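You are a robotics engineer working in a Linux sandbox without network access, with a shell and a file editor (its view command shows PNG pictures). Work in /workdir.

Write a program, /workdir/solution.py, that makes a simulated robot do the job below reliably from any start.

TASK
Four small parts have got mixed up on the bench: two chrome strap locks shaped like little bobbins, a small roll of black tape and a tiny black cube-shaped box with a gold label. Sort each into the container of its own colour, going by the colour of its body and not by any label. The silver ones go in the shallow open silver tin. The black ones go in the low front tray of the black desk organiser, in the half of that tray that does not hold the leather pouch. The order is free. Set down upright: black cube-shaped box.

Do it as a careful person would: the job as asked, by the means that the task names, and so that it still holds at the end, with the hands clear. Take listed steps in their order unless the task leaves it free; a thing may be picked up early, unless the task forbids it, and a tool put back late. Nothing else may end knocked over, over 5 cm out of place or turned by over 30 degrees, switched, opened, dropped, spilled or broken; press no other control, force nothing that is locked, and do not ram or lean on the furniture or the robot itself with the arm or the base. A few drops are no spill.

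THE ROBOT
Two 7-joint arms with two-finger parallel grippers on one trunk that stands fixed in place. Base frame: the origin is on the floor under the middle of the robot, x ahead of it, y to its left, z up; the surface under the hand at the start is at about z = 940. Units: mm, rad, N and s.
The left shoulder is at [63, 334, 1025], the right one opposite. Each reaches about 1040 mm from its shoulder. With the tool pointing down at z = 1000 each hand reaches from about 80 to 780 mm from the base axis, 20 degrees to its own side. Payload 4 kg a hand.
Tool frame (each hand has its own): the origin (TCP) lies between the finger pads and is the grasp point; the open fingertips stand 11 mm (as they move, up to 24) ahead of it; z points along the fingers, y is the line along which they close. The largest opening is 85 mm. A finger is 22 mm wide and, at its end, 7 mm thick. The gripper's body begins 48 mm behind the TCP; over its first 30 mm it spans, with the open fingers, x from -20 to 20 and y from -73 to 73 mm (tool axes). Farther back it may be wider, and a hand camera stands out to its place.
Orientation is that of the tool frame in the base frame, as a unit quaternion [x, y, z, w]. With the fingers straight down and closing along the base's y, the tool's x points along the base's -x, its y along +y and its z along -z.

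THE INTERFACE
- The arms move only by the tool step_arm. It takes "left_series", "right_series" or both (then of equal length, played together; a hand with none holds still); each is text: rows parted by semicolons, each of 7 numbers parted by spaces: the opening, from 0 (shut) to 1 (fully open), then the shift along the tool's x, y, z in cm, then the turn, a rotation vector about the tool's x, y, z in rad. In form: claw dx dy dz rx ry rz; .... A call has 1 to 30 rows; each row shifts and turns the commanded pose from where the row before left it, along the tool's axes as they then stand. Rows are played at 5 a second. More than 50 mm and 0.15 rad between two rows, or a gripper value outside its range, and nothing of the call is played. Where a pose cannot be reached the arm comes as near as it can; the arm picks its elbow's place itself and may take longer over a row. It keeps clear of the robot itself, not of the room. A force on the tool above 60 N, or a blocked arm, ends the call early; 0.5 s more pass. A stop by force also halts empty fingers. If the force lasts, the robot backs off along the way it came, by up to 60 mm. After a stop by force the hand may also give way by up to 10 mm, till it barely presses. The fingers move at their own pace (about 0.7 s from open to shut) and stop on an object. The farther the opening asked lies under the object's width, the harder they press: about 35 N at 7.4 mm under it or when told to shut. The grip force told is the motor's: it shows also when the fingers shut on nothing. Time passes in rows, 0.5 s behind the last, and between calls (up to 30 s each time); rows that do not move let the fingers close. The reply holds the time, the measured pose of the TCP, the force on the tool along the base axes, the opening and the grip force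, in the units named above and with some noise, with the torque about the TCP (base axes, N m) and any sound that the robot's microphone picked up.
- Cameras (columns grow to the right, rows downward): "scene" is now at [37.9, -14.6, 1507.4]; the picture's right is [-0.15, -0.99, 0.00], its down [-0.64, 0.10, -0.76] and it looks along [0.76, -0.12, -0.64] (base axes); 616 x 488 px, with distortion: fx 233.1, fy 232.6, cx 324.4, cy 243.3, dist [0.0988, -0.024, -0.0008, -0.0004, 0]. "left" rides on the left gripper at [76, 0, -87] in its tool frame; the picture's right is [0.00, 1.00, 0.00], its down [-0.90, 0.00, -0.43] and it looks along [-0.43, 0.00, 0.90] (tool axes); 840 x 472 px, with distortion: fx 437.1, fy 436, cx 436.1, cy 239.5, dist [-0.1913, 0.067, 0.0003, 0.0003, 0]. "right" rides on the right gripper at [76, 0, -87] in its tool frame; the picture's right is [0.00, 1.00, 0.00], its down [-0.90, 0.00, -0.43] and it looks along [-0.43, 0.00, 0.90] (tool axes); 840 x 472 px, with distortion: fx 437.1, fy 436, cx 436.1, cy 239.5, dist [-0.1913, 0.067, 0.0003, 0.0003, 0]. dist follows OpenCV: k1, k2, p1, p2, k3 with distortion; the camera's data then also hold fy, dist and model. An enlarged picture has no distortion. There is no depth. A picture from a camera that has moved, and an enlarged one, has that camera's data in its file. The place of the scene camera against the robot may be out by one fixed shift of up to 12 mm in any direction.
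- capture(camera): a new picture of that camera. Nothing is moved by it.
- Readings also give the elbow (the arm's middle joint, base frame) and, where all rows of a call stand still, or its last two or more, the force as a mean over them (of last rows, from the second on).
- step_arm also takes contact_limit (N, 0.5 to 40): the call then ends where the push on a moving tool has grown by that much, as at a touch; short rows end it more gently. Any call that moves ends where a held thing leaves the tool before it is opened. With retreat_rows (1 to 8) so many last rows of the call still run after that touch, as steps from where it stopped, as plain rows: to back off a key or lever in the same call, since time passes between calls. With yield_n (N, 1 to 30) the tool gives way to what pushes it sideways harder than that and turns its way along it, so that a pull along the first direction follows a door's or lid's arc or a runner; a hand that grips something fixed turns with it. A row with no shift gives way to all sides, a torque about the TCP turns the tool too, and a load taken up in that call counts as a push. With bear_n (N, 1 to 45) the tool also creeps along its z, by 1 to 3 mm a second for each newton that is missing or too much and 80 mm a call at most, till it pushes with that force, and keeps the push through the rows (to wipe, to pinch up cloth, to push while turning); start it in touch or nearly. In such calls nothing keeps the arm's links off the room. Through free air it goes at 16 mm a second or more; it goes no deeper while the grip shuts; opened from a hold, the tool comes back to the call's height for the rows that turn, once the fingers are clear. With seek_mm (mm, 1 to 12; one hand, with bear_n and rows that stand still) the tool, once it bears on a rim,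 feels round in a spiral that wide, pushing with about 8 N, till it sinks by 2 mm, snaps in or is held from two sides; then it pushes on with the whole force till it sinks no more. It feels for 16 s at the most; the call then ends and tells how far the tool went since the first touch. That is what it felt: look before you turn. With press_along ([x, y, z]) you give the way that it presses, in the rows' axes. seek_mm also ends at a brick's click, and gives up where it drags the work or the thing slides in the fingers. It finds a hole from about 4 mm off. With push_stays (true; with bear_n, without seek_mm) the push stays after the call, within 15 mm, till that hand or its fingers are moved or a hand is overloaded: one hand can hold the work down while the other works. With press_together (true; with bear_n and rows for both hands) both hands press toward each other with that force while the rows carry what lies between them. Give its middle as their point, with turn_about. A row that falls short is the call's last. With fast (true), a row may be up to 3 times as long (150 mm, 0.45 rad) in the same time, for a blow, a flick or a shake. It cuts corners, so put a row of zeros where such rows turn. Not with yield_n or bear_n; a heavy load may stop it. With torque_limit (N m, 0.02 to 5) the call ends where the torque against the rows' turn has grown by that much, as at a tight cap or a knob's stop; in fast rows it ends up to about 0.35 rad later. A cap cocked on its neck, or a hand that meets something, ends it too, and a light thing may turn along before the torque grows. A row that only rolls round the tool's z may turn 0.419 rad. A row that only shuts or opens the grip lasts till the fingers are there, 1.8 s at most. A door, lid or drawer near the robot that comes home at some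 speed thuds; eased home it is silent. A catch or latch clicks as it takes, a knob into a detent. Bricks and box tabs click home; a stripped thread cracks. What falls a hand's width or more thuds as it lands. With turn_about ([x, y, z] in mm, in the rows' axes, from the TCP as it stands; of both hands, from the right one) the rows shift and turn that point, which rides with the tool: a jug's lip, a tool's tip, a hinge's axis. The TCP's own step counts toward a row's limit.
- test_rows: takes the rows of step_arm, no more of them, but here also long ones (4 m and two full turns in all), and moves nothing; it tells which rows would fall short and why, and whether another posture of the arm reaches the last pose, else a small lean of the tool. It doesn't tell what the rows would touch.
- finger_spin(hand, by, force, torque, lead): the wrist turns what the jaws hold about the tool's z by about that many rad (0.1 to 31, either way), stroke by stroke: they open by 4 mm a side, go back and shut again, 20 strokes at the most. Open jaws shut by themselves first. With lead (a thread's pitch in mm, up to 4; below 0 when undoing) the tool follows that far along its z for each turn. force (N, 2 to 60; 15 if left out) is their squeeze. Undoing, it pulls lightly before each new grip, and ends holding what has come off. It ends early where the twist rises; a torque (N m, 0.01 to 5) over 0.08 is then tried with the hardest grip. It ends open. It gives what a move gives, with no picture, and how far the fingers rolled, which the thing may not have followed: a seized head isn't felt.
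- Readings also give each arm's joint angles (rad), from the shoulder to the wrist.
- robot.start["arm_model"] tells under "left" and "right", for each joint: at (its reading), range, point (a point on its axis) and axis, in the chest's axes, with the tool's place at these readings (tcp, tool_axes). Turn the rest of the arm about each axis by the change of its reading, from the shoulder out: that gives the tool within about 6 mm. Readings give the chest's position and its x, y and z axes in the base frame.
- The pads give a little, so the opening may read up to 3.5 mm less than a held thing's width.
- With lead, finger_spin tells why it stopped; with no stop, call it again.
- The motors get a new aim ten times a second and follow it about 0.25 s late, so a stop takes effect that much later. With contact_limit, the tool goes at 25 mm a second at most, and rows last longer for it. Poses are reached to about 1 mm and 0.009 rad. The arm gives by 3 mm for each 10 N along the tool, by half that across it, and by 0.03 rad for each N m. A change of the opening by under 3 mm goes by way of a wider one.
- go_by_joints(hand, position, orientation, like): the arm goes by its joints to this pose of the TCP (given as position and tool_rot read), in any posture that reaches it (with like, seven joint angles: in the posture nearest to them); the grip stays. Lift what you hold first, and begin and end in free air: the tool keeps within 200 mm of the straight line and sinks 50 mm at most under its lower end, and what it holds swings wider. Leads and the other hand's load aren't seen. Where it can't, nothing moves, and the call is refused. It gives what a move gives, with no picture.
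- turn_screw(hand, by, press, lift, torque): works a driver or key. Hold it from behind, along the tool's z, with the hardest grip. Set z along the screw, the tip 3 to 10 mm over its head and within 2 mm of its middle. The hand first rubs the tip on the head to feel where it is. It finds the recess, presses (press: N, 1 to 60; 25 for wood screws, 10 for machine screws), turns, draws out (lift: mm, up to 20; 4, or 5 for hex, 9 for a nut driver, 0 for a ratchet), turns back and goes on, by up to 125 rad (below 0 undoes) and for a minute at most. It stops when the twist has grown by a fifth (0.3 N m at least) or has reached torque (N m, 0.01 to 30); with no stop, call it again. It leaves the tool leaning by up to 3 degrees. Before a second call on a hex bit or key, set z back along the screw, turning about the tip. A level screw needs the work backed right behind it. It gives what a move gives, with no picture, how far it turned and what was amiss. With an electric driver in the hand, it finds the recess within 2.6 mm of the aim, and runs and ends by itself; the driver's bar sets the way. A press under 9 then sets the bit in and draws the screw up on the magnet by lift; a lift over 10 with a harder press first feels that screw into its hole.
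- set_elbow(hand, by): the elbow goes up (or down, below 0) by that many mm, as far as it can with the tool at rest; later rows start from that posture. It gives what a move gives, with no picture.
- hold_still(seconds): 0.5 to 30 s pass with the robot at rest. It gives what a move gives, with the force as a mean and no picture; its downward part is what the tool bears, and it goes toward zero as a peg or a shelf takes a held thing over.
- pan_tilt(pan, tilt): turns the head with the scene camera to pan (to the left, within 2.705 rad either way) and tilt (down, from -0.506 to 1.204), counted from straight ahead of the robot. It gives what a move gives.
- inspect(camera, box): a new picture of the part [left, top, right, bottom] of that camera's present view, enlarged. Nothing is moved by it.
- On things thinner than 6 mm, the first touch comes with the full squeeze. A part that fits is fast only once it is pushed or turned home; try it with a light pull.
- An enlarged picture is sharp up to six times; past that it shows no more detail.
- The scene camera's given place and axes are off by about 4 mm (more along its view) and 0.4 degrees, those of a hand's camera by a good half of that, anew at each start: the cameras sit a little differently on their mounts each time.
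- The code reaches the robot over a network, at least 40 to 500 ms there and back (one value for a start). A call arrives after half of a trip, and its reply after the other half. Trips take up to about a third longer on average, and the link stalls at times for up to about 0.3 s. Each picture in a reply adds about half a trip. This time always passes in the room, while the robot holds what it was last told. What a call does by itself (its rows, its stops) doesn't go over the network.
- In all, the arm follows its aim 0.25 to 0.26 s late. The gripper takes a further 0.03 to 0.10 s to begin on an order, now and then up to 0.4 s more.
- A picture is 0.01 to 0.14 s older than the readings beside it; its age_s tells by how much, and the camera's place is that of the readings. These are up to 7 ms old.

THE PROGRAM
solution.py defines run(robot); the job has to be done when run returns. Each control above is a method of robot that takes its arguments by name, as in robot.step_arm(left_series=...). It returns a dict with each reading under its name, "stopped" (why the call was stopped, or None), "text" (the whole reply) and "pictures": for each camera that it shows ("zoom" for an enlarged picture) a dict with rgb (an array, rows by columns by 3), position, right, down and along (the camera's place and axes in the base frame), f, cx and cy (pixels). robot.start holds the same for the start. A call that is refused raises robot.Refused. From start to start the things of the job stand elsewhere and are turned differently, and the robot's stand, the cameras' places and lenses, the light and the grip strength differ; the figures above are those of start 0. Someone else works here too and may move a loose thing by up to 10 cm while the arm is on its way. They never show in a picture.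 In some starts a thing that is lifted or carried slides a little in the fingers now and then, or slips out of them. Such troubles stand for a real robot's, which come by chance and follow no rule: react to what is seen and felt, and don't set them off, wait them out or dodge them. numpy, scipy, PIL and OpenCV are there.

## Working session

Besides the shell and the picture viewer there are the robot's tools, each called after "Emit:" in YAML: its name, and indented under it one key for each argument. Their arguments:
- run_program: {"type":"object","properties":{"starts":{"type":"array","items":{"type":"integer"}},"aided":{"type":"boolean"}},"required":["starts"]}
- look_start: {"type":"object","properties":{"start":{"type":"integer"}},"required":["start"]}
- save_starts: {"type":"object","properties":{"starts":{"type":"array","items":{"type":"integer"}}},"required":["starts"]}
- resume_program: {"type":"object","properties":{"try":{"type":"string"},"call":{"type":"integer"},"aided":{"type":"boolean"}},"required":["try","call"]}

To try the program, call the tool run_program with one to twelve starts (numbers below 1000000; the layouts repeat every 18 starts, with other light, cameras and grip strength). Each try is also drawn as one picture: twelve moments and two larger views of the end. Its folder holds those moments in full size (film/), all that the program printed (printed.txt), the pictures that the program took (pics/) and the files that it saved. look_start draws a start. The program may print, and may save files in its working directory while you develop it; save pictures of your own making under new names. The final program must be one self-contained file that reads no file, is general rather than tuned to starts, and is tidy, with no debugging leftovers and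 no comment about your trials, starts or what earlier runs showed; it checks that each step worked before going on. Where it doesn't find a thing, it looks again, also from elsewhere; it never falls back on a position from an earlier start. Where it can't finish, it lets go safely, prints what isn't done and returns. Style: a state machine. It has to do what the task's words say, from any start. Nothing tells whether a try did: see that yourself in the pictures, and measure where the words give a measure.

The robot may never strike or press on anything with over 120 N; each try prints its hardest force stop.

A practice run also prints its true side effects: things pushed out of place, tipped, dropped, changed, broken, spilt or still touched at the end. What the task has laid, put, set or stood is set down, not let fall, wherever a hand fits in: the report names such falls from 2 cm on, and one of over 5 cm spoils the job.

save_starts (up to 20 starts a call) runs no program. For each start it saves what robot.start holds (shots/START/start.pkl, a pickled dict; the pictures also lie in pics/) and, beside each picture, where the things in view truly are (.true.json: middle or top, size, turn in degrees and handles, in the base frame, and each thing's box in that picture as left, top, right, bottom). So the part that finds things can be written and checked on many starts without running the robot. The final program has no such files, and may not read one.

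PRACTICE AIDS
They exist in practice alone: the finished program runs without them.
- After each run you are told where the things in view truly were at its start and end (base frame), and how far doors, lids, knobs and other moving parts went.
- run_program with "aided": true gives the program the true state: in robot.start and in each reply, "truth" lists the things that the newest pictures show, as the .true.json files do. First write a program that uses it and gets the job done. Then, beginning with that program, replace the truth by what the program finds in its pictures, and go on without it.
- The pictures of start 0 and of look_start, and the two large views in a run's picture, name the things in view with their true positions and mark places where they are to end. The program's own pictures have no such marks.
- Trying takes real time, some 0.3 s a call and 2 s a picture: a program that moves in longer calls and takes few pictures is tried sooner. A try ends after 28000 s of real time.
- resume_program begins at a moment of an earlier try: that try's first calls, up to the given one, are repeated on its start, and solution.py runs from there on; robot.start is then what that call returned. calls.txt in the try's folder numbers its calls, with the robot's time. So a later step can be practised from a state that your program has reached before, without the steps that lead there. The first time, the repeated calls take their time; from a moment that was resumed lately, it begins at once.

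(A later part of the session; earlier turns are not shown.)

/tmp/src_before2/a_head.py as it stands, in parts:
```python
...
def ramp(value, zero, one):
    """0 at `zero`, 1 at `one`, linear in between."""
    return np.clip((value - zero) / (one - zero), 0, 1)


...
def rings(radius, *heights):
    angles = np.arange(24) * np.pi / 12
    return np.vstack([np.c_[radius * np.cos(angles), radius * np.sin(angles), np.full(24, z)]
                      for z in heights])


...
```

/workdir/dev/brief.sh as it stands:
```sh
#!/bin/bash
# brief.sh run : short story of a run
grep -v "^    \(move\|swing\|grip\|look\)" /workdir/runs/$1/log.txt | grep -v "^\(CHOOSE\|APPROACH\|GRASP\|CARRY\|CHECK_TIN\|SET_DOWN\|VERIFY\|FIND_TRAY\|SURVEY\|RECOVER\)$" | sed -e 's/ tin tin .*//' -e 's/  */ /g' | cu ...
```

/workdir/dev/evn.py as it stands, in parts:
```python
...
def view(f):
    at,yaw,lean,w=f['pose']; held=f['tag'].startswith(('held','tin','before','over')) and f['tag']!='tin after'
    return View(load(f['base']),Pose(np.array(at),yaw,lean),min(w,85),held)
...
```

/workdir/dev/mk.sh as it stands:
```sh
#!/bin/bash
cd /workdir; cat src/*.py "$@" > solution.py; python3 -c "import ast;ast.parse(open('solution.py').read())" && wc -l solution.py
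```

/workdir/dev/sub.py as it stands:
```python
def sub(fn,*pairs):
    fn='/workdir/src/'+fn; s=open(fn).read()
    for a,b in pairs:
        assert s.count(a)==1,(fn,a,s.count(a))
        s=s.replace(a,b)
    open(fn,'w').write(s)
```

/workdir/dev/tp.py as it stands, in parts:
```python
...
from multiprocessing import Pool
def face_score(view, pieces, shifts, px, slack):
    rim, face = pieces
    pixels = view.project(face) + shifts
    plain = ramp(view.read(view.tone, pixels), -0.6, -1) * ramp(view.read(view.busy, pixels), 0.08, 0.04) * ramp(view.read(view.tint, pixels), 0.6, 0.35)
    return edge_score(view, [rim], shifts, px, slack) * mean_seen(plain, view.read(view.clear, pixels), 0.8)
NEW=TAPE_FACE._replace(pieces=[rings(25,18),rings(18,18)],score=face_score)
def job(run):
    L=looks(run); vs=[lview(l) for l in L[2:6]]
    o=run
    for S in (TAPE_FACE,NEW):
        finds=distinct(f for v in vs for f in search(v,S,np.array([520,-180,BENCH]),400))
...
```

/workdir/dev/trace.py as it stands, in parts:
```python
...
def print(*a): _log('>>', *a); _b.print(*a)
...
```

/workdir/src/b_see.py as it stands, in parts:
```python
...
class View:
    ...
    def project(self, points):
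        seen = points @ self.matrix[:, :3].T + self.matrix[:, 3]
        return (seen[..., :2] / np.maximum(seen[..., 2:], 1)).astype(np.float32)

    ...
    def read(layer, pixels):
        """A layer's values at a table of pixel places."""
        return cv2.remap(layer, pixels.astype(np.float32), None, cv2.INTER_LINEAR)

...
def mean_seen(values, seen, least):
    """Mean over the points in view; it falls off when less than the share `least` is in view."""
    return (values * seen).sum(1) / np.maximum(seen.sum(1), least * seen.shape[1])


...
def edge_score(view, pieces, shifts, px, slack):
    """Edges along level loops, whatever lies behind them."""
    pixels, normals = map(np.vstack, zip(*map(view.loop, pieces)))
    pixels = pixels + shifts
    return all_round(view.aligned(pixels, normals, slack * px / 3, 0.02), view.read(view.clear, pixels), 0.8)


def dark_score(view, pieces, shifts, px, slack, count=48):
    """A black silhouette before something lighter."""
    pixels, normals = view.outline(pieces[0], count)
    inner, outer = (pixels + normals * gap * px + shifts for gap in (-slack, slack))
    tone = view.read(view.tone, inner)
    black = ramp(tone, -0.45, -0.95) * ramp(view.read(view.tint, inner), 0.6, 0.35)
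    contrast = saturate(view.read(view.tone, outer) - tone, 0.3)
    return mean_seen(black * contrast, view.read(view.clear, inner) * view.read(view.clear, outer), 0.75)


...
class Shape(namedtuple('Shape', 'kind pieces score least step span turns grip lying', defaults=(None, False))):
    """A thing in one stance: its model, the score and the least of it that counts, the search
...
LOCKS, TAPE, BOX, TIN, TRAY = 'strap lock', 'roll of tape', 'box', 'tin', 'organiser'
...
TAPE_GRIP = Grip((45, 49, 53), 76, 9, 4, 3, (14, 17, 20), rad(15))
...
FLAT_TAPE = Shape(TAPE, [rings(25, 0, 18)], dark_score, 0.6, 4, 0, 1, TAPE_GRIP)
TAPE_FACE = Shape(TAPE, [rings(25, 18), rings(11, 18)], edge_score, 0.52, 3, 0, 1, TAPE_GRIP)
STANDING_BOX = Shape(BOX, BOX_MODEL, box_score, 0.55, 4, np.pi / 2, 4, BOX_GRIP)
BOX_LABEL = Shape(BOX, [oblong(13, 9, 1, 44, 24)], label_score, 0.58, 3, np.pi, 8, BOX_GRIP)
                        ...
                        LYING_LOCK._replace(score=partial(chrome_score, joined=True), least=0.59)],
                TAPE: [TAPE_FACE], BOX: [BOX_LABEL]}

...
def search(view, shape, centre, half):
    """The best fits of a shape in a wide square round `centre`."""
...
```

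```bash
cd /workdir/dev; python3 - <<'E'
from sub import sub
sub('b_see.py',
('''def dark_score(view''','''def face_score(view, pieces, shifts, px, slack):
    """A rim round a plain black face, even where it lies on something as dark."""
    rim, face = pieces
    pixels = view.project(face) + shifts
    plain = (ramp(view.read(view.tone, pixels), -0.6, -1) * ramp(view.read(view.tint, pixels), 0.6, 0.35)
             * ramp(view.read(view.busy, pixels), 0.08, 0.04))
    return edge_score(view, [rim], shifts, px, slack) * mean_seen(plain, view.read(view.clear, pixels), 0.8)


def dark_score(view'''),
('''TAPE_FACE = Shape(TAPE, [rings(25, 18), rings(11, 18)], edge_score, 0.52, 3, 0, 1, TAPE_GRIP)
''','''TAPE_FACE = Shape(TAPE, [rings(25, 18), rings(18, 18)], face_score, 0.55, 3, 0, 1, TAPE_GRIP)
TAPE_RIMS = Shape(TAPE, [rings(25, 18), rings(11, 18)], edge_score, 0.52, 3, 0, 1, TAPE_GRIP)
'''),
("TAPE: [TAPE_FACE], BOX: [BOX_LABEL]}","TAPE: [TAPE_RIMS, TAPE_FACE], BOX: [BOX_LABEL]}"),
)
E
sed -i 's/^DROP = .*/DROP = {0: .2, 1: .2, 2: 1., 3: .6}/; s/^FAKE_TIN = .*/FAKE_TIN = .3/' stress.py; cd ..; dev/mk.sh dev/trace.py dev/stress.py
```

```text
1382 solution.py
```

Emit:
run_program:
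  starts: [14,0,7,10,16,3]

```text
start 14: the program ran to its end; ended at 293 s after 188 calls; force stops 0; side effects: tape roll was dropped, not set down; picture: runs/024_start14/film.png
truly, at the start (base frame, mm): chrome strap lock middle [403.0, -239.0, 952.0], turned -163.0 degrees; pick tin middle [663.0, -77.0, 950.0], turned 0.0 degrees; chrome strap lock middle [195.0, -139.0, 952.0], turned -59.0 degrees; roll of black tape middle [373.0, -96.0, 949.0], turned -141.0 degrees; organiser front tray top [766.0, 260.0, 944.0], turned 0.0 degrees; black shim box middle [470.0, -220.0, 959.0], turned 0.0 degrees; seventh string fine tuner middle [368.0, 138.0, 1011.0], turned to -0.0 degrees (shut -900.0, open 900.0); sixth string fine tuner middle [378.0, 137.0, 1010.0], turned to -0.0 degrees (shut -900.0, open 900.0); fifth string fine tuner middle [389.0, 136.0, 1010.0], turned to -0.0 degrees (shut -900.0, open 900.0); fourth string fine tuner middle [399.0, 135.0, 1010.0], turned to -0.0 degrees (shut -900.0, open 900.0); third string fine tuner middle [410.0, 134.0, 1010.0], turned to -0.0 degrees (shut -900.0, open 900.0); second string fine tuner middle [420.0, 132.0, 1010.0], turned to -0.0 degrees (shut -900.0, open 900.0); first string fine tuner middle [431.0, 131.0, 1011.0], turned to -0.0 degrees (shut -900.0, open 900.0); floating bridge middle [401.0, 157.0, 1002.0], turned to 0.0 degrees (shut 0.0, open 11.0); tremolo arm middle [506.0, 172.0, 1040.0], turned to 0.1 degrees (shut 0.0, open -100.0); guitar volume knob middle [485.0, 164.0, 1009.0], turned to 0.0 degrees (shut 0.0, open 300.0)
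truly, at the end (base frame, mm): chrome strap lock middle [681.0, -77.0, 956.0], turned -164.0 degrees; pick tin middle [663.0, -77.0, 950.0], turned 0.0 degrees; chrome strap lock middle [645.0, -80.0, 956.0], turned -59.0 degrees; roll of black tape middle [700.0, 236.0, 955.0], turned -136.0 degrees; organiser front tray top [766.0, 260.0, 944.0], turned 0.0 degrees; black shim box middle [770.0, 239.0, 967.0], turned 0.0 degrees; high e string middle [453.0, 491.0, 1055.0], slid to -0.0 (shut 0.0, open 3.0); high b string middle [444.0, 492.0, 1055.0], slid to -0.0 (shut 0.0, open 3.0); electric guitar middle [427.0, 545.0, 1024.0], turned -4.0 degrees; third string middle [435.0, 492.0, 1055.0], slid to -0.0 (shut 0.0, open 3.0); fourth string middle [427.0, 493.0, 1055.0], slid to -0.0 (shut 0.0, open 3.0); fifth string middle [418.0, 494.0, 1055.0], slid to -0.0 (shut 0.0, open 3.0); tremolo arm middle [505.0, 175.0, 1041.0], turned to 2.5 degrees (shut 0.0, open -100.0); low e string middle [410.0, 494.0, 1055.0], slid to -0.0 (shut 0.0, open 3.0); low b string middle [401.0, 495.0, 1055.0], slid to -0.0 (shut 0.0, open 3.0); guitar volume knob middle [485.0, 164.0, 1009.0], turned to 0.0 degrees (shut 0.0, open 300.0)
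truly, parts that move: seventh string fine tuner turns from -900 (shut) to 900 (open) degrees: -0 at the start, -0 to -0 on the way, -0 at the end; sixth string fine tuner turns from -900 (shut) to 900 (open) degrees: -0 at the start, -0 to -0 on the way, -0 at the end; fifth string fine tuner turns from -900 (shut) to 900 (open) degrees: -0 at the start, -0 to -0 on the way, -0 at the end; fourth string fine tuner turns from -900 (shut) to 900 (open) degrees: -0 at the start, -0 to -0 on the way, -0 at the end; third string fine tuner turns from -900 (shut) to 900 (open) degrees: -0 at the start, -0 to -0 on the way, -0 at the end; second string fine tuner turns from -900 (shut) to 900 (open) degrees: -0 at the start, -0 to -0 on the way, -0 at the end; first string fine tuner turns from -900 (shut) to 900 (open) degrees: -0 at the start, -0 to -0 on the way, -0 at the end; floating bridge turns from 0 (shut) to 11 (open) degrees: 0 at the start, 0 to 0 on the way, -0 at the end
Setback in CARRY: forced drop
The roll of tape is not where it was seen.
Setback in GRASP: the fingers met something
Setback in GRASP: the fingers met something
Setback in GRASP: the fingers met something
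Setback in GRASP: the fingers met something
Setback in GRASP: the fingers met something
Setback in GRASP: the fingers met something
Not done: the roll of tape was not seen in the organiser.

start 0: the program ran to its end; ended at 410 s after 207 calls; force stops 0; side effects: shim box lid came off; picture: runs/024_start0/film.png
truly, at the start (base frame, mm): chrome strap lock middle [302.0, -126.0, 952.0], turned -149.0 degrees; pick tin middle [558.0, -22.0, 950.0], turned -1.0 degrees; chrome strap lock middle [427.0, -81.0, 952.0], turned 67.0 degrees; roll of black tape middle [317.0, -263.0, 949.0], turned 43.0 degrees; organiser front tray top [766.0, 260.0, 944.0], turned 0.0 degrees; black shim box middle [470.0, -220.0, 959.0], turned 0.0 degrees; seventh string fine tuner middle [368.0, 138.0, 1011.0], turned to -0.0 degrees (shut -900.0, open 900.0); sixth string fine tuner middle [378.0, 137.0, 1010.0], turned to -0.0 degrees (shut -900.0, open 900.0); fifth string fine tuner middle [389.0, 136.0, 1010.0], turned to -0.0 degrees (shut -900.0, open 900.0); fourth string fine tuner middle [399.0, 135.0, 1010.0], turned to -0.0 degrees (shut -900.0, open 900.0); third string fine tuner middle [410.0, 134.0, 1010.0], turned to -0.0 degrees (shut -900.0, open 900.0); second string fine tuner middle [420.0, 132.0, 1010.0], turned to -0.0 degrees (shut -900.0, open 900.0); first string fine tuner middle [431.0, 131.0, 1011.0], turned to -0.0 degrees (shut -900.0, open 900.0); floating bridge middle [401.0, 157.0, 1002.0], turned to 0.0 degrees (shut 0.0, open 11.0); tremolo arm middle [506.0, 172.0, 1040.0], turned to 0.1 degrees (shut 0.0, open -100.0); guitar volume knob middle [485.0, 164.0, 1009.0], turned to 0.0 degrees (shut 0.0, open 300.0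)
truly, at the end (base frame, mm): chrome strap lock middle [574.0, -19.0, 956.0], turned -148.0 degrees; pick tin middle [558.0, -22.0, 950.0], turned -1.0 degrees; chrome strap lock middle [539.0, -20.0, 956.0], turned 99.0 degrees; roll of black tape middle [767.0, 292.0, 957.0], turned 47.0 degrees; organiser front tray top [766.0, 260.0, 944.0], turned 0.0 degrees; black shim box middle [365.0, -214.0, 959.0], turned 0.0 degrees; high e string middle [453.0, 491.0, 1055.0], slid to -0.0 (shut 0.0, open 3.0); high b string middle [444.0, 492.0, 1055.0], slid to -0.0 (shut 0.0, open 3.0); electric guitar middle [427.0, 546.0, 1024.0], turned -4.0 degrees; third string middle [436.0, 493.0, 1055.0], slid to -0.0 (shut 0.0, open 3.0); fourth string middle [427.0, 493.0, 1055.0], slid to -0.0 (shut 0.0, open 3.0); tremolo arm middle [506.0, 172.0, 1040.0], turned to 0.1 degrees (shut 0.0, open -100.0); fifth string middle [418.0, 494.0, 1055.0], slid to -0.0 (shut 0.0, open 3.0); low e string middle [410.0, 494.0, 1055.0], slid to -0.0 (shut 0.0, open 3.0); low b string middle [401.0, 495.0, 1055.0], slid to -0.0 (shut 0.0, open 3.0); guitar volume knob middle [485.0, 164.0, 1009.0], turned to 0.0 degrees (shut 0.0, open 300.0)
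truly, parts that move: seventh string fine tuner turns from -900 (shut) to 900 (open) degrees: -0 at the start, -0 to -0 on the way, -0 at the end; sixth string fine tuner turns from -900 (shut) to 900 (open) degrees: -0 at the start, -0 to -0 on the way, -0 at the end; fifth string fine tuner turns from -900 (shut) to 900 (open) degrees: -0 at the start, -0 to -0 on the way, -0 at the end; fourth string fine tuner turns from -900 (shut) to 900 (open) degrees: -0 at the start, -0 to -0 on the way, -0 at the end; third string fine tuner turns from -900 (shut) to 900 (open) degrees: -0 at the start, -0 to -0 on the way, -0 at the end; second string fine tuner turns from -900 (shut) to 900 (open) degrees: -0 at the start, -0 to -0 on the way, -0 at the end; first string fine tuner turns from -900 (shut) to 900 (open) degrees: -0 at the start, -0 to -0 on the way, -0 at the end; floating bridge turns from 0 (shut) to 11 (open) degrees: 0 at the start, 0 to 0 on the way, 0 at the end
The strap lock is not where it was seen.
Setback in CARRY: forced drop
Setback in CARRY: forced drop
The box is not where it was seen.
Not done: the box was not seen in the organiser.

start 7: the program ran to its end; ended at 312 s after 146 calls; force stops 0; side effects: shim box lid came off; picture: runs/024_start7/film.png
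truly, at the start (base frame, mm): chrome strap lock middle [413.0, -178.0, 952.0], turned 159.0 degrees; pick tin middle [590.0, -85.0, 950.0], turned 104.0 degrees; chrome strap lock middle [314.0, -318.0, 952.0], turned -79.0 degrees; roll of black tape middle [229.0, -239.0, 949.0], turned 58.0 degrees; organiser front tray top [766.0, 210.0, 944.0], turned 0.0 degrees; black shim box middle [470.0, -270.0, 959.0], turned 0.0 degrees; tremolo arm middle [506.0, 122.0, 1040.0], turned to 0.1 degrees (shut 0.0, open -100.0); first string fine tuner middle [431.0, 81.0, 1011.0], turned to -0.0 degrees (shut -900.0, open 900.0); second string fine tuner middle [420.0, 82.0, 1010.0], turned to -0.0 degrees (shut -900.0, open 900.0); third string fine tuner middle [410.0, 84.0, 1010.0], turned to -0.0 degrees (shut -900.0, open 900.0); fourth string fine tuner middle [399.0, 85.0, 1010.0], turned to -0.0 degrees (shut -900.0, open 900.0); guitar volume knob middle [485.0, 114.0, 1009.0], turned to 0.0 degrees (shut 0.0, open 300.0); fifth string fine tuner middle [389.0, 86.0, 1010.0], turned to -0.0 degrees (shut -900.0, open 900.0); guitar tone knob middle [519.0, 68.0, 1004.0], turned to 300.0 degrees (shut 0.0, open 300.0); sixth string fine tuner middle [378.0, 87.0, 1010.0], turned to -0.0 degrees (shut -900.0, open 900.0); floating bridge middle [401.0, 107.0, 1002.0], turned to 0.0 degrees (shut 0.0, open 11.0)
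truly, at the end (base frame, mm): chrome strap lock middle [593.0, -104.0, 956.0], turned 159.0 degrees; pick tin middle [590.0, -85.0, 950.0], turned 104.0 degrees; chrome strap lock middle [586.0, -69.0, 956.0], turned -91.0 degrees; roll of black tape middle [768.0, 248.0, 957.0], turned 75.0 degrees; organiser front tray top [766.0, 210.0, 944.0], turned 0.0 degrees; black shim box middle [768.0, 193.0, 967.0], turned 0.0 degrees; high e string middle [453.0, 441.0, 1055.0], slid to -0.0 (shut 0.0, open 3.0); high b string middle [444.0, 442.0, 1055.0], slid to -0.0 (shut 0.0, open 3.0); third string middle [436.0, 443.0, 1055.0], slid to -0.0 (shut 0.0, open 3.0); fourth string middle [427.0, 443.0, 1055.0], slid to -0.0 (shut 0.0, open 3.0); fifth string middle [418.0, 444.0, 1055.0], slid to -0.0 (shut 0.0, open 3.0); low e string middle [410.0, 444.0, 1055.0], slid to -0.0 (shut 0.0, open 3.0); low b string middle [401.0, 445.0, 1055.0], slid to -0.0 (shut 0.0, open 3.0); electric guitar middle [427.0, 496.0, 1024.0], turned -4.0 degrees; tremolo arm middle [506.0, 122.0, 1040.0], turned to 0.1 degrees (shut 0.0, open -100.0); rubber work mat middle [444.0, 341.0, 941.0], turned 0.0 degrees
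truly, parts that move: tremolo arm turns from 0 (shut) to -100 (open) degrees: 0.1 at the start, 0.1 to 0.1 on the way, 0.1 at the end; first string fine tuner turns from -900 (shut) to 900 (open) degrees: -0 at the start, -0 to -0 on the way, -0 at the end; second string fine tuner turns from -900 (shut) to 900 (open) degrees: -0 at the start, -0 to -0 on the way, -0 at the end; third string fine tuner turns from -900 (shut) to 900 (open) degrees: -0 at the start, -0 to -0 on the way, -0 at the end; fourth string fine tuner turns from -900 (shut) to 900 (open) degrees: -0 at the start, -0 to -0 on the way, -0 at the end; guitar volume knob turns from 0 (shut) to 300 (open) degrees: 0 at the start, 0 to 0 on the way, 0 at the end; fifth string fine tuner turns from -900 (shut) to 900 (open) degrees: -0 at the start, -0 to -0 on the way, -0 at the end; guitar tone knob turns from 0 (shut) to 300 (open) degrees: 300 at the start, 300 to 300 on the way, 300 at the end
Setback in CARRY: forced drop
Setback in CARRY: forced drop
The roll of tape is not where it was seen.
Setback in CARRY: forced drop
All four parts are in their containers.

start 10: the program ran to its end; ended at 336 s after 167 calls; force stops 0; side effects: none; picture: runs/024_start10/film.png
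truly, at the start (base frame, mm): chrome strap lock middle [556.0, -17.0, 952.0], turned -10.0 degrees; pick tin middle [706.0, 11.0, 950.0], turned 54.0 degrees; chrome strap lock middle [234.0, -140.0, 952.0], turned 171.0 degrees; roll of black tape middle [316.0, -222.0, 949.0], turned 147.0 degrees; organiser front tray top [766.0, 310.0, 944.0], turned 0.0 degrees; black shim box middle [470.0, -170.0, 959.0], turned 0.0 degrees; seventh string fine tuner middle [368.0, 188.0, 1011.0], turned to -0.0 degrees (shut -900.0, open 900.0); sixth string fine tuner middle [378.0, 187.0, 1010.0], turned to -0.0 degrees (shut -900.0, open 900.0); fifth string fine tuner middle [389.0, 186.0, 1010.0], turned to -0.0 degrees (shut -900.0, open 900.0); fourth string fine tuner middle [399.0, 185.0, 1010.0], turned to -0.0 degrees (shut -900.0, open 900.0); third string fine tuner middle [410.0, 184.0, 1010.0], turned to -0.0 degrees (shut -900.0, open 900.0); second string fine tuner middle [420.0, 182.0, 1010.0], turned to -0.0 degrees (shut -900.0, open 900.0); first string fine tuner middle [431.0, 181.0, 1011.0], turned to -0.0 degrees (shut -900.0, open 900.0); floating bridge middle [401.0, 207.0, 1002.0], turned to 0.0 degrees (shut 0.0, open 11.0); strap button middle [393.0, 108.0, 966.0], turned to -0.0 degrees (shut 0.0, open 360.0); tremolo arm middle [506.0, 222.0, 1040.0], turned to 0.1 degrees (shut 0.0, open -100.0)
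truly, at the end (base frame, mm): chrome strap lock middle [694.0, -7.0, 956.0], turned 89.0 degrees; pick tin middle [706.0, 10.0, 950.0], turned 55.0 degrees; chrome strap lock middle [716.0, 21.0, 956.0], turned 127.0 degrees; roll of black tape middle [739.0, 187.0, 955.0], turned 6.0 degrees; organiser front tray top [766.0, 310.0, 944.0], turned 0.0 degrees; black shim box middle [769.0, 291.0, 967.0], turned 0.0 degrees; tremolo arm middle [506.0, 222.0, 1040.0], turned to 0.1 degrees (shut 0.0, open -100.0); electric guitar middle [427.0, 596.0, 1024.0], turned -4.0 degrees; guitar volume knob middle [485.0, 214.0, 1009.0], turned to 0.0 degrees (shut 0.0, open 300.0); floating bridge middle [401.0, 207.0, 1002.0], turned to 0.0 degrees (shut 0.0, open 11.0); high e string middle [453.0, 541.0, 1055.0], slid to -0.0 (shut 0.0, open 3.0); high b string middle [444.0, 542.0, 1055.0], slid to -0.0 (shut 0.0, open 3.0); third string middle [436.0, 543.0, 1055.0], slid to -0.0 (shut 0.0, open 3.0); fourth string middle [427.0, 543.0, 1055.0], slid to -0.0 (shut 0.0, open 3.0); guitar tone knob middle [519.0, 168.0, 1004.0], turned to 300.0 degrees (shut 0.0, open 300.0); fifth string middle [418.0, 544.0, 1055.0], slid to -0.0 (shut 0.0, open 3.0)
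truly, parts that move: seventh string fine tuner turns from -900 (shut) to 900 (open) degrees: -0 at the start, -0 to -0 on the way, -0 at the end; sixth string fine tuner turns from -900 (shut) to 900 (open) degrees: -0 at the start, -0 to -0 on the way, -0 at the end; fifth string fine tuner turns from -900 (shut) to 900 (open) degrees: -0 at the start, -0 to -0 on the way, -0 at the end; fourth string fine tuner turns from -900 (shut) to 900 (open) degrees: -0 at the start, -0 to -0 on the way, -0 at the end; third string fine tuner turns from -900 (shut) to 900 (open) degrees: -0 at the start, -0 to -0 on the way, -0 at the end; second string fine tuner turns from -900 (shut) to 900 (open) degrees: -0 at the start, -0 to -0 on the way, -0 at the end; first string fine tuner turns from -900 (shut) to 900 (open) degrees: -0 at the start, -0 to -0 on the way, -0 at the end; floating bridge turns from 0 (shut) to 11 (open) degrees: 0 at the start, 0 to 0 on the way, 0 at the end
Setback in CARRY: forced drop
Setback in GRASP: the strap lock has slipped out
Setback in CARRY: forced drop
Not done: the roll of tape was not seen in the organiser.

start 16: the program ran to its end; ended at 196 s after 112 calls; force stops 0; side effects: none; picture: runs/024_start16/film.png
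truly, at the start (base frame, mm): chrome strap lock middle [346.0, -187.0, 952.0], turned 35.0 degrees; pick tin middle [828.0, -145.0, 950.0], turned -82.0 degrees; chrome strap lock middle [388.0, -321.0, 952.0], turned 41.0 degrees; roll of black tape middle [298.0, -110.0, 949.0], turned -92.0 degrees; organiser front tray top [816.0, 260.0, 944.0], turned 0.0 degrees; black shim box middle [520.0, -220.0, 959.0], turned 0.0 degrees; seventh string fine tuner middle [418.0, 138.0, 1011.0], turned to -0.0 degrees (shut -900.0, open 900.0); sixth string fine tuner middle [428.0, 137.0, 1010.0], turned to -0.0 degrees (shut -900.0, open 900.0); fifth string fine tuner middle [439.0, 136.0, 1010.0], turned to -0.0 degrees (shut -900.0, open 900.0); fourth string fine tuner middle [449.0, 135.0, 1010.0], turned to -0.0 degrees (shut -900.0, open 900.0); third string fine tuner middle [460.0, 134.0, 1010.0], turned to -0.0 degrees (shut -900.0, open 900.0); second string fine tuner middle [470.0, 132.0, 1010.0], turned to -0.0 degrees (shut -900.0, open 900.0); first string fine tuner middle [481.0, 131.0, 1011.0], turned to -0.0 degrees (shut -900.0, open 900.0); floating bridge middle [451.0, 157.0, 1002.0], turned to 0.0 degrees (shut 0.0, open 11.0); strap button middle [443.0, 58.0, 966.0], turned to -0.0 degrees (shut 0.0, open 360.0); strap button screw middle [443.0, 56.0, 965.0], turned to 0.0 degrees (shut 0.0, open 720.0)
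truly, at the end (base frame, mm): chrome strap lock middle [834.0, -161.0, 956.0], turned 36.0 degrees; pick tin middle [828.0, -145.0, 950.0], turned -83.0 degrees; chrome strap lock middle [827.0, -129.0, 956.0], turned 55.0 degrees; roll of black tape middle [813.0, 299.0, 957.0], turned -111.0 degrees; organiser front tray top [816.0, 260.0, 944.0], turned 0.0 degrees; black shim box middle [816.0, 240.0, 967.0], turned 1.0 degrees; electric guitar middle [477.0, 546.0, 1024.0], turned -4.0 degrees; high b string middle [494.0, 492.0, 1055.0], slid to -0.0 (shut 0.0, open 3.0); third string middle [486.0, 493.0, 1055.0], slid to -0.0 (shut 0.0, open 3.0); high e string middle [503.0, 491.0, 1055.0], slid to -0.0 (shut 0.0, open 3.0); fourth string middle [477.0, 493.0, 1055.0], slid to -0.0 (shut 0.0, open 3.0); fifth string middle [468.0, 494.0, 1055.0], slid to -0.0 (shut 0.0, open 3.0); low e string middle [460.0, 494.0, 1055.0], slid to -0.0 (shut 0.0, open 3.0); low b string middle [451.0, 495.0, 1055.0], slid to -0.0 (shut 0.0, open 3.0); tremolo arm middle [556.0, 172.0, 1040.0], turned to 0.1 degrees (shut 0.0, open -100.0); guitar volume knob middle [535.0, 164.0, 1009.0], turned to 0.0 degrees (shut 0.0, open 300.0)
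truly, parts that move: seventh string fine tuner turns from -900 (shut) to 900 (open) degrees: -0 at the start, -0 to -0 on the way, -0 at the end; sixth string fine tuner turns from -900 (shut) to 900 (open) degrees: -0 at the start, -0 to -0 on the way, -0 at the end; fifth string fine tuner turns from -900 (shut) to 900 (open) degrees: -0 at the start, -0 to -0 on the way, -0 at the end; fourth string fine tuner turns from -900 (shut) to 900 (open) degrees: -0 at the start, -0 to -0 on the way, -0 at the end; third string fine tuner turns from -900 (shut) to 900 (open) degrees: -0 at the start, -0 to -0 on the way, -0 at the end; second string fine tuner turns from -900 (shut) to 900 (open) degrees: -0 at the start, -0 to -0 on the way, -0 at the end; first string fine tuner turns from -900 (shut) to 900 (open) degrees: -0 at the start, -0 to -0 on the way, -0 at the end; floating bridge turns from 0 (shut) to 11 (open) degrees: 0 at the start, 0 to 0 on the way, 0 at the end
Setback in CARRY: forced drop
Setback in CARRY: forced drop
All four parts are in their containers.

start 3: the program ran to its end; ended at 324 s after 185 calls; force stops 0; side effects: shim box tipped; nut shim tipped; picture: runs/024_start3/film.png
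truly, at the start (base frame, mm): chrome strap lock middle [540.0, -88.0, 952.0], turned 22.0 degrees; pick tin middle [643.0, -93.0, 950.0], turned -10.0 degrees; chrome strap lock middle [299.0, -390.0, 952.0], turned 159.0 degrees; roll of black tape middle [377.0, -339.0, 949.0], turned -17.0 degrees; organiser front tray top [766.0, 210.0, 944.0], turned 0.0 degrees; black shim box middle [470.0, -270.0, 959.0], turned 0.0 degrees; tremolo arm middle [506.0, 122.0, 1040.0], turned to 0.1 degrees (shut 0.0, open -100.0); first string fine tuner middle [431.0, 81.0, 1011.0], turned to -0.0 degrees (shut -900.0, open 900.0); second string fine tuner middle [420.0, 82.0, 1010.0], turned to -0.0 degrees (shut -900.0, open 900.0); third string fine tuner middle [410.0, 84.0, 1010.0], turned to -0.0 degrees (shut -900.0, open 900.0); fourth string fine tuner middle [399.0, 85.0, 1010.0], turned to -0.0 degrees (shut -900.0, open 900.0); guitar tone knob middle [519.0, 68.0, 1004.0], turned to 300.0 degrees (shut 0.0, open 300.0); fifth string fine tuner middle [389.0, 86.0, 1010.0], turned to -0.0 degrees (shut -900.0, open 900.0); guitar volume knob middle [485.0, 114.0, 1009.0], turned to 0.0 degrees (shut 0.0, open 300.0); sixth string fine tuner middle [378.0, 87.0, 1010.0], turned to -0.0 degrees (shut -900.0, open 900.0); seventh string fine tuner middle [368.0, 88.0, 1011.0], turned to -0.0 degrees (shut -900.0, open 900.0)
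truly, at the end (base frame, mm): chrome strap lock middle [659.0, -98.0, 956.0], turned 53.0 degrees; pick tin middle [643.0, -93.0, 950.0], turned -10.0 degrees; chrome strap lock middle [626.0, -92.0, 956.0], turned 175.0 degrees; roll of black tape middle [673.0, 68.0, 957.0], turned 24.0 degrees; organiser front tray top [766.0, 210.0, 944.0], turned 0.0 degrees; black shim box middle [607.0, 70.0, 968.0], turned -177.0 degrees; high e string middle [453.0, 441.0, 1055.0], slid to -0.0 (shut 0.0, open 3.0); high b string middle [444.0, 442.0, 1055.0], slid to -0.0 (shut 0.0, open 3.0); third string middle [436.0, 443.0, 1055.0], slid to -0.0 (shut 0.0, open 3.0); fourth string middle [427.0, 443.0, 1055.0], slid to -0.0 (shut 0.0, open 3.0); fifth string middle [418.0, 444.0, 1055.0], slid to -0.0 (shut 0.0, open 3.0); low e string middle [410.0, 444.0, 1055.0], slid to -0.0 (shut 0.0, open 3.0); low b string middle [401.0, 445.0, 1055.0], slid to -0.0 (shut 0.0, open 3.0); electric guitar middle [427.0, 496.0, 1024.0], turned -4.0 degrees; tremolo arm middle [506.0, 122.0, 1040.0], turned to 0.1 degrees (shut 0.0, open -100.0); pickup switch middle [513.0, 142.0, 1014.0], turned to 30.0 degrees (shut -30.0, open 30.0)
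truly, parts that move: tremolo arm turns from 0 (shut) to -100 (open) degrees: 0.1 at the start, 0.1 to 0.1 on the way, 0.1 at the end; first string fine tuner turns from -900 (shut) to 900 (open) degrees: -0 at the start, -0 to -0 on the way, -0 at the end; second string fine tuner turns from -900 (shut) to 900 (open) degrees: -0 at the start, -0 to -0 on the way, -0 at the end; third string fine tuner turns from -900 (shut) to 900 (open) degrees: -0 at the start, -0 to -0 on the way, -0 at the end; fourth string fine tuner turns from -900 (shut) to 900 (open) degrees: -0 at the start, -0 to -0 on the way, -0 at the end; guitar tone knob turns from 0 (shut) to 300 (open) degrees: 300 at the start, 300 to 300 on the way, 300 at the end; fifth string fine tuner turns from -900 (shut) to 900 (open) degrees: -0 at the start, -0 to -0 on the way, -0 at the end; guitar volume knob turns from 0 (shut) to 300 (open) degrees: 0 at the start, 0 to 0 on the way, 0 at the end
Setback in CARRY: forced drop
Setback in CARRY: forced drop
Not done: the roll of tape was not seen in the organiser.
Not done: the box was not seen in the organiser.
```

```bash
cd /workdir; for s in 14 0 7 10 3; do echo "== $s"; dev/brief.sh 024_start$s 120 | sed -n '/left organiser/,$p'; done; grep -l "slipped out\|left the tool" runs/*/printed.txt | while read f; do echo $f: $(grep "slipped out\|left the tool" $f | cut -c1-60 | tr '\n' '|'); done
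```

```text
== 14
 left organiser roll of tape 0.76 [372. -98. 940.] 0 grasp [370 -98 967] y0 l14 release [759 296 975] y-0 l14
   (x2)
FORCED DROP roll of tape at [ 696 241 1031] y-0 l14
>> Setback in CARRY: forced drop
SEARCH
   (x2)
 -> roll of tape 0.67 [700.5 235.1 940. ] 0 False
 left organiser roll of tape 0.67 [700.5 235.1 940. ] 0 grasp [698 235 967] y15 l14 release [759 296 975] y-0 l14
>> The roll of tape is not where it was seen.
SEARCH
 -> roll of tape 0.69 [698.2 235.6 940. ] 0 False
 left organiser roll of tape 0.69 [698.2 235.6 940. ] 0 grasp [696 235 967] y15 l14 release [759 296 975] y-0 l14
   (x2)
>> Setback in GRASP: the fingers met something
SEARCH
 -> roll of tape 0.68 [698.7 235.9 940. ] 0 False
 left organiser roll of tape 0.68 [698.7 235.9 940. ] 0 grasp [697 235 967] y15 l14 release [759 296 975] y-0 l14
   (x2)
>> Setback in GRASP: the fingers met something
SEARCH
 -> roll of tape 0.68 [700. 235.2 940. ] 0 False
 left organiser roll of tape 0.68 [700. 235.2 940. ] 0 grasp [698 235 967] y15 l14 release [759 296 975] y-0 l14
   (x2)
>> Setback in GRASP: the fingers met something
SEARCH
 -> roll of tape 0.69 [699.6 235. 940. ] 0 False
 left organiser roll of tape 0.69 [699.6 235. 940. ] 0 grasp [699 233 967] y60 l14 release [759 296 975] y-0 l14
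   (x2)
>> Setback in GRASP: the fingers met something
SEARCH
 -> roll of tape 0.70 [700.5 235.4 940. ] 0 False
 left organiser roll of tape 0.70 [700.5 235.4 940. ] 0 grasp [698 235 967] y15 l14 release [759 296 975] y-0 l14
   (x2)
>> Setback in GRASP: the fingers met something
SEARCH
 -> roll of tape 0.69 [700.4 235.4 940. ] 0 False
 left organiser roll of tape 0.69 [700.4 235.4 940. ] 0 grasp [699 234 967] y60 l14 release [759 296 975] y-0 l14
   (x2)
>> Setback in GRASP: the fingers met something
SEARCH
 -> roll of tape 0.70 [700.1 235. 940. ] 0 False
 left organiser box 0.75 [ 469.4 -221. 940. ] 0 grasp [ 467 -221 973] y0 l14 release [763 240 981] y-0 l14
 left organiser box 0.84 [ 467.4 -221.4 940. ] 0 grasp [ 465 -221 973] y0 l14 release [763 240 981] y-0 l14
 -> box 0.79 [766.6 237.7 948. ] 0 True
FINISH
>> Not done: the roll of tape was not seen in the organiser.
== 0
 left organiser roll of tape 0.79 [ 314.6 -261.6 940. ] 0 grasp [ 312 -262 967] y0 l14 release [766 292 975] y-0 l14
   (x2)
FORCED DROP roll of tape at [ 338 -215 1026] y-0 l14
>> Setback in CARRY: forced drop
SEARCH
 -> roll of tape 0.93 [ 329.6 -224.2 940. ] 0 False
 left organiser roll of tape 0.93 [ 329.6 -224.2 940. ] 0 grasp [ 327 -224 967] y0 l14 release [766 292 975] y-0 l14
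   (x2)
 -> roll of tape 0.73 [768.2 291.6 948. ] 0 True
 left organiser box 0.79 [ 467.6 -219. 940. ] 0 grasp [ 465 -219 973] y0 l14 release [769 236 981] y-0 l14
 left organiser box 0.66 [ 475.2 -220.2 940. ] 0 grasp [ 472 -220 973] y0 l14 release [769 236 981] y-0 l14
FORCED DROP box at [ 477 -200 1031] y-0 l14
>> Setback in CARRY: forced drop
SEARCH
 -> box(lying) 0.68 [ 470.1 -214.5 940. ] -1 False
 left None box(lying) 0.68 [ 470.1 -214.5 940. ] -1 grasp [ 466 -214 972] y-1 l10 release [ 371 -215 972] y0 l10
 left None box(lying) 0.54 [ 469.1 -216.5 940. ] -6 grasp [ 465 -216 972] y-6 l10 release [ 371 -215 972] y0 l10
 -> box(lying) 80.49 [ 375. -215. 940.] 0 False
 right None box(lying) 80.49 [ 375. -215. 940.] 0 grasp [ 389 -215 973] y-180 l35 release [ 359 -124 970] y-225 l-55
>> The box is not where it was seen.
SEARCH
   (x13)
 -> box(lying) 80.49 [ 375. -215. 940.] 0 False
FINISH
>> Not done: the box was not seen in the organiser.
== 7
 left organiser roll of tape 0.80 [ 228.4 -239.6 940. ] 0 grasp [ 226 -240 967] y0 l14 release [763 249 975] y-0 l14
   (x2)
FORCED DROP roll of tape at [ 701 194 1031] y-0 l14
>> Setback in CARRY: forced drop
SEARCH
 -> roll of tape 0.62 [700.5 230.6 940. ] 0 False
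 left organiser roll of tape 0.62 [700.5 230.6 940. ] 0 grasp [698 231 967] y0 l14 release [763 249 975] y-0 l14
>> The roll of tape is not where it was seen.
SEARCH
 -> roll of tape 0.62 [700.2 231.1 940. ] 0 False
 left organiser roll of tape 0.62 [700.2 231.1 940. ] 0 grasp [698 231 967] y0 l14 release [763 249 975] y-0 l14
   (x2)
 -> roll of tape 0.82 [766.5 248.7 948. ] 0 True
 left organiser box 0.77 [ 466. -270.4 940. ] 0 grasp [ 460 -270 973] y0 l22 release [763 193 981] y-0 l22
 left organiser box 0.80 [ 470.6 -269.4 940. ] -1 grasp [ 465 -269 973] y-1 l22 release [763 193 981] y-0 l22
FORCED DROP box at [ 532 -199 1032] y-1 l22
>> Setback in CARRY: forced drop
SEARCH
 -> box 0.73 [ 512.8 -218.1 940. ] 2 False
 left organiser box 0.73 [ 512.8 -218.1 940. ] 2 grasp [ 508 -218 973] y2 l18 release [765 193 981] y-0 l18
 left organiser box 0.75 [ 510.4 -218.6 940. ] 4 grasp [ 506 -219 973] y4 l18 release [765 193 981] y-0 l18
 -> box 0.79 [775.6 194.3 948. ] 0 True
FINISH
>> All four parts are in their containers.
== 10
 left organiser roll of tape 0.81 [ 317.4 -224.4 940. ] 0 grasp [ 315 -224 967] y0 l14 release [762 347 975] y-0 l14
   (x2)
FORCED DROP roll of tape at [ 699 212 1031] y-0 l14
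>> Setback in CARRY: forced drop
SEARCH
   (x23)
 -> roll of tape 0.82 [ 314. -221.8 940. ] 0 False
 left organiser box 0.80 [ 472. -171.6 940. ] 1 grasp [ 469 -172 973] y1 l14 release [765 291 981] y-0 l14
 left organiser box 0.84 [ 469.2 -170.4 940. ] -1 grasp [ 466 -170 973] y-1 l14 release [765 291 981] y-0 l14
 -> box 0.79 [768.3 291.5 948. ] 0 True
FINISH
>> Not done: the roll of tape was not seen in the organiser.
== 3
 left organiser roll of tape 0.77 [ 375. -338.6 940. ] 0 grasp [ 373 -337 967] y-45 l14 release [766 247 975] y-0 l14
   (x2)
FORCED DROP roll of tape at [ 663 71 1031] y-4 l14
>> Setback in CARRY: forced drop
SEARCH
   (x23)
 -> roll of tape 0.84 [ 377. -340.6 940. ] 0 False
 left organiser box 0.75 [ 467.4 -271.4 940. ] -1 grasp [ 462 -271 973] y-1 l22 release [766 191 981] y-0 l22
 left organiser box 0.84 [ 470.6 -270.8 940. ] 0 grasp [ 465 -271 973] y0 l22 release [766 191 981] y-0 l22
FORCED DROP box at [ 683 89 1037] y-0 l22
>> Setback in CARRY: forced drop
SEARCH
   (x21)
 -> box 0.84 [ 470.6 -270.8 940. ] 0 False
FINISH
>> Not done: the roll of tape was not seen in the organiser.
runs/019_start13/printed.txt: Setback in CARRY: stopped in row 25 (right hand): the held t|
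runs/020_start2/printed.txt: Setback in CARRY: stopped in row 8 (right hand): the held th|Setback in CARRY: stopped in row 14 (right hand): the held t|
runs/021_start13/printed.txt: stop 6 stopped in row 5 (right hand): the held thing left th|
runs/023_start15/printed.txt: Setback in CARRY: stopped in row 10 (right hand): the held t|
runs/024_start10/printed.txt: Setback in GRASP: the strap lock has slipped out|
```

```bash
cd /workdir; sed -n '/FORCED DROP roll/,$p' runs/024_start14/log.txt | grep -v "look #" | sed -e 's/  */ /g' -e 's/ w [0-9.]* g [0-9.]*//' | cut -c1-175 | awk 'NR<=34'; echo; sed -n '/FORCED DROP roll/,$p' runs/024_start14/log.txt | grep "stopped" | sed -e 's/  */ /g' | cut -c1-110; python3 - <<'E'
import re
for l in open('/workdir/runs/024_start14/log.txt'):
    m=re.search(r'F \[([^\]]*)\]',l)
    if m and max(abs(float(x)) for x in m[1].split(','))>3: print(re.sub(' +',' ',l)[:170])
E
```

```text
FORCED DROP roll of tape at [ 696 241 1031] y-0 l14
>> Setback in CARRY: forced drop
RECOVER
 grip left t=116.5 goal (38.0,) at [ 697 296 1030] y0 l14 F [-0.4, -0.4, 0.1] q [-0.2 0.71 -0.58 1.01 0.43 1.29 2.85] 
 move left t=117.9 goal [ 673 296 1128] y0 l14 at [ 672 295 1128] y-0 l14 F [0.3, -0.8, -0.6] q [-0.17 0.64 -0.59 0.81 0.4 1.54 2.89] 
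 grip left t=119.2 goal (85.0,) at [ 672 296 1128] y0 l14 F [-0.2, -0.7, 0.0] q [-0.17 0.64 -0.59 0.81 0.41 1.54 2.89] 
 swing left t=121.5 goal [ 480 330 1220] y15 l15 at [ 480 331 1221] y15 l15 F [0.2, 0.2, -0.1] q [ 0.02 0.09 -0.04 1.24 0.09 1.57 2.83] 
SEARCH
 move left t=123.6 goal [ 667 290 1110] y12 l10 at [ 666 289 1108] y12 l10 F [-0.1, -0.6, 0.3] q [ 0.09 0.62 -0. 0.8 0.06 1.55 2.85] 
SEARCH
 move left t=125.8 goal [ 666 212 1110] y4 l10 at [ 667 212 1112] y4 l10 F [-0.9, 0.5, 0.0] q [ 0.2 0.66 -0.05 0.72 0.08 1.59 2.84] 
 move left t=127.9 goal [ 669 233 1110] y6 l10 at [ 668 233 1110] y6 l10 F [-0.5, 0.6, 0.1] q [ 0.16 0.65 -0.05 0.74 0.08 1.58 2.84] 
 move left t=130.7 goal [ 678 214 1110] y46 l10 at [ 678 214 1109] y46 l10 F [0.2, 0.5, -0.4] q [0.28 0.8 0.09 0.46 0.09 1.79 2.14] 
 -> roll of tape 0.67 [700.5 235.1 940. ] 0 False tin tin 0.70 [663.2 -77. 940. ] 1
CHOOSE
 left organiser roll of tape 0.67 [700.5 235.1 940. ] 0 grasp [698 235 967] y15 l14 release [759 296 975] y-0 l14
APPROACH
 move left t=133.7 goal [ 681 230 1040] y15 l14 at [ 682 230 1040] y15 l14 F [0.7, -0.1, -0.6] q [0.21 0.63 0.01 1.02 0.11 1.28 2.65] 
 move left t=135.4 goal [689 234 997] y15 l14 at [689 234 997] y15 l14 F [0.4, -0.1, 0.7] q [0.2 0.67 0. 1.09 0.11 1.17 2.65] 
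>> The roll of tape is not where it was seen.
SEARCH
 move left t=138.0 goal [ 668 233 1110] y6 l10 at [ 668 232 1110] y6 l10 F [-0.5, -0.5, -0.5] q [ 0.17 0.65 -0.03 0.75 0.07 1.57 2.85] 
 move left t=139.7 goal [ 668 232 1110] y6 l10 at [ 668 231 1110] y6 l10 F [0.4, -0.2, 0.3] q [ 0.17 0.65 -0.04 0.74 0.08 1.58 2.84] 
 move left t=142.3 goal [ 677 214 1110] y46 l10 at [ 678 213 1110] y46 l10 F [0.0, -0.2, -0.1] q [0.28 0.79 0.1 0.47 0.08 1.79 2.14] 
 -> roll of tape 0.69 [698.2 235.6 940. ] 0 False tin tin 0.70 [663.2 -77. 940. ] 1
CHOOSE
 left organiser roll of tape 0.69 [698.2 235.6 940. ] 0 grasp [696 235 967] y15 l14 release [759 296 975] y-0 l14
APPROACH
 move left t=145.3 goal [ 679 230 1040] y15 l14 at [ 681 230 1042] y15 l14 F [-0.5, -0.2, 1.2] q [0.22 0.63 0.01 1.01 0.1 1.28 2.65] 
 move left t=147.0 goal [689 234 997] y15 l14 at [691 233 998] y15 l14 F [0.5, 0.6, -0.3] q [0.21 0.67 0.01 1.08 0.11 1.18 2.65] 
 left organiser roll of tape 0.43 [699.2 236.3 940. ] 0 grasp [697 236 967] y15 l14 release [759 296 975] y-0 l14
GRASP
 move left t=149.2 goal [697 236 967] y15 l14 at [694 236 986] y15 l13 F [1.0, 1.0, 1.0] q [ 0.19 0.69 -0. 1.07 0.11 1.17 2.65] stopped in row 6 (left hand): the force on the 
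>> Setback in GRASP: the fingers met something

 move left t=149.2 goal [697 236 967] y15 l14 at [694 236 986] y15 l13 w 76.2 g 0.0 F [1.0, 1.0, 1.0] q [ 0.19
 move left t=168.9 goal [697 235 967] y15 l14 at [694 234 987] y15 l13 w 76.5 g 0.1 F [1.7, 1.3, 1.3] q [ 0.19
 move left t=188.2 goal [697 236 967] y15 l14 at [695 236 985] y15 l13 w 76.0 g 0.2 F [1.6, 0.3, 0.3] q [ 0.18
 move left t=206.9 goal [695 226 967] y60 l14 at [692 217 998] y59 l14 w 76.3 g 0.0 F [-2.6, -1.6, 1.7] q [0.3
 move left t=227.9 goal [696 236 967] y15 l14 at [690 234 991] y15 l14 w 76.0 g 0.1 F [0.6, -0.1, 1.1] q [0.2 
 move left t=247.9 goal [695 225 967] y60 l14 at [692 219 998] y60 l14 w 76.4 g 0.1 F [-1.1, 0.4, 1.4] q [0.35
 move left t=285.9 goal [762 240 969] y-0 l14 at [762 239 980] y-0 l14 w 32.2 g 21.4 F [-0.5, -0.4, 0.9] q [ 0
 grip left t=150.0 goal (76,) at [694 236 987] y15 l14 w 76.2 g 0.0 F [3.3, 1.7, 1.4] q [0.2 0.69 0. 1.08 0.12 1.16 2.65] 

 grip left t=189.1 goal (76,) at [695 236 985] y15 l13 w 76.0 g 0.2 F [3.2, 2.0, 0.3] q [ 0.18 0.69 -0.03 1.08 0.13 1.16 2.64] 

 grip left t=207.7 goal (76,) at [692 217 998] y60 l14 w 76.8 g 0.8 F [-1.3, -1.4, 3.5] q [0.34 0.81 0.14 0.81 0.13 1.46 1.84] 

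 grip left t=228.8 goal (76,) at [689 234 991] y15 l13 w 76.0 g 0.0 F [3.4, 1.6, 1.6] q [0.2 0.68 0. 1.09 0.1 1.17 2.66] 

 move left t=244.7 goal [697 226 997] y60 l14 at [ 697 225 1000] y60 l14 w 77.4 g 1.1 F [-0.2, -0.5, 4.2] q [0.34 0.82 0.18 0.8 0.1 1.45 1.87] 

 grip left t=248.8 goal (76,) at [691 219 998] y60 l14 w 76.4 g 0.5 F [-0.1, 0.6, 3.4] q [0.35 0.81 0.18 0.82 0.11 1.45 1.84] 
```

View /workdir/runs/024_start14/film.png

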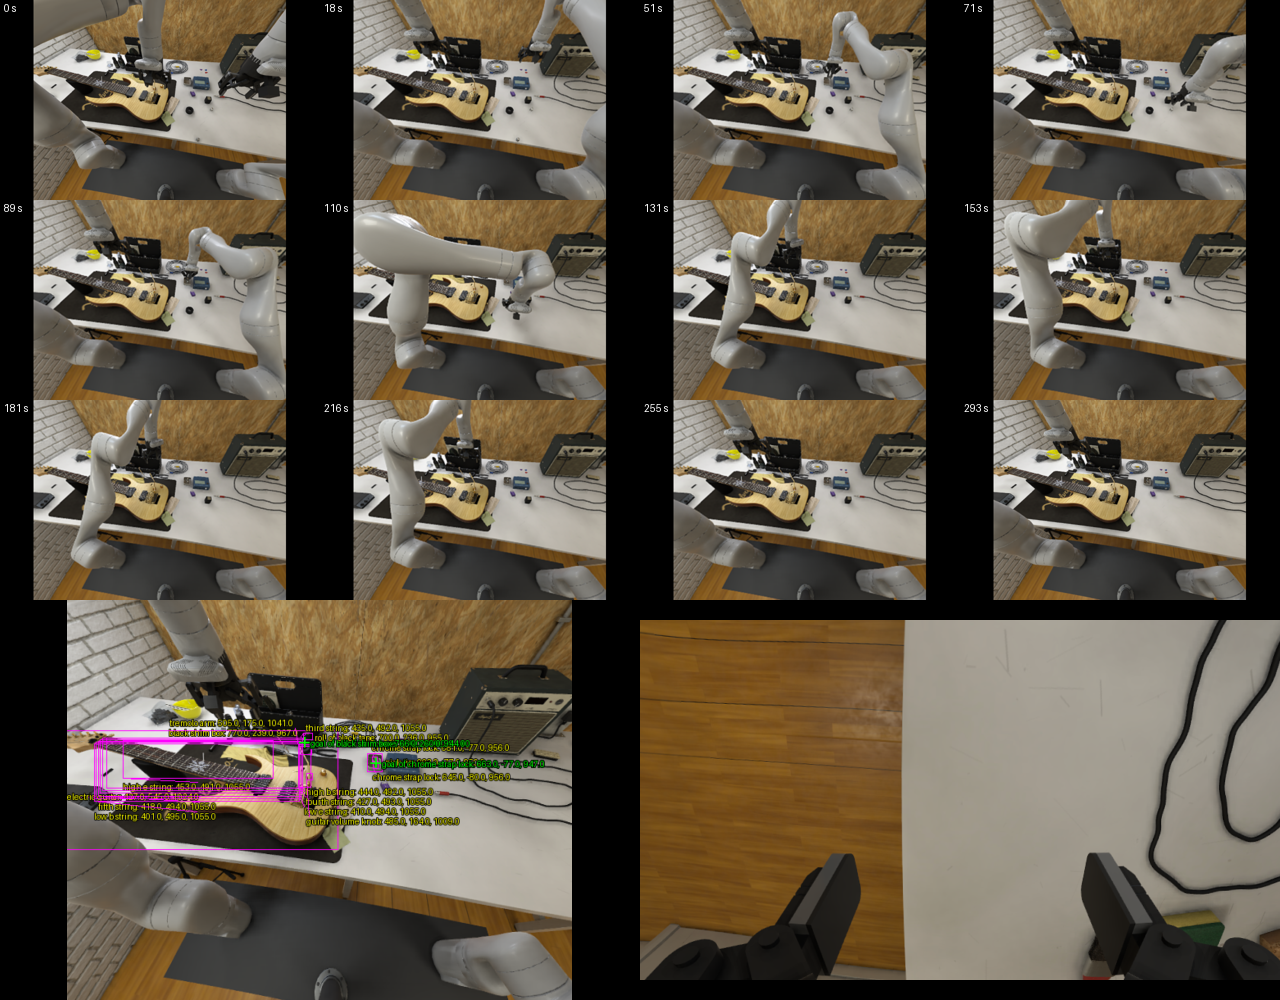

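```bash
cd /workdir; dev/mk.sh; python3 -m pyflakes solution.py 2>&1 | head; awk 'length>120' solution.py | wc -l; grep -n -i "start\b\|trial\|debug\|earlier run" solution.py | head -20; md5sum solution.py
```

```text
1299 solution.py
python3.13: No module named pyflakes
0
109:    for start, end in zip(poses, poses[1:]):
110:        count = np.ceil(max(1, np.linalg.norm(end.at - start.at) / step,
111:                            np.hypot(end.yaw - start.yaw, end.lean - start.lean) / 0.13))
112:        path += [Pose(*(a + (b - a) * k for a, b in zip(start, end))) for k in np.arange(1, count + 1) / count]
540:        model = robot.start['arm_model'][side]
542:        self.shoulder = shoulder + robot.start['chest position']
547:        self._read(robot.start, 0.0)
940:    def route(self, transfer, start, room):
950:        middle = Pose(*((a + b) / 2 for a, b in zip(start, ending[0])))
953:            legs = (np.linspace(via.at, end.at, 12) for end in (start, ending[0]))
957:            if transfer.arm.reaches(*through([start, via, *ending], 60), swivel=True):
1f70bd9d00f9997607238446718bfb5f  solution.py
```

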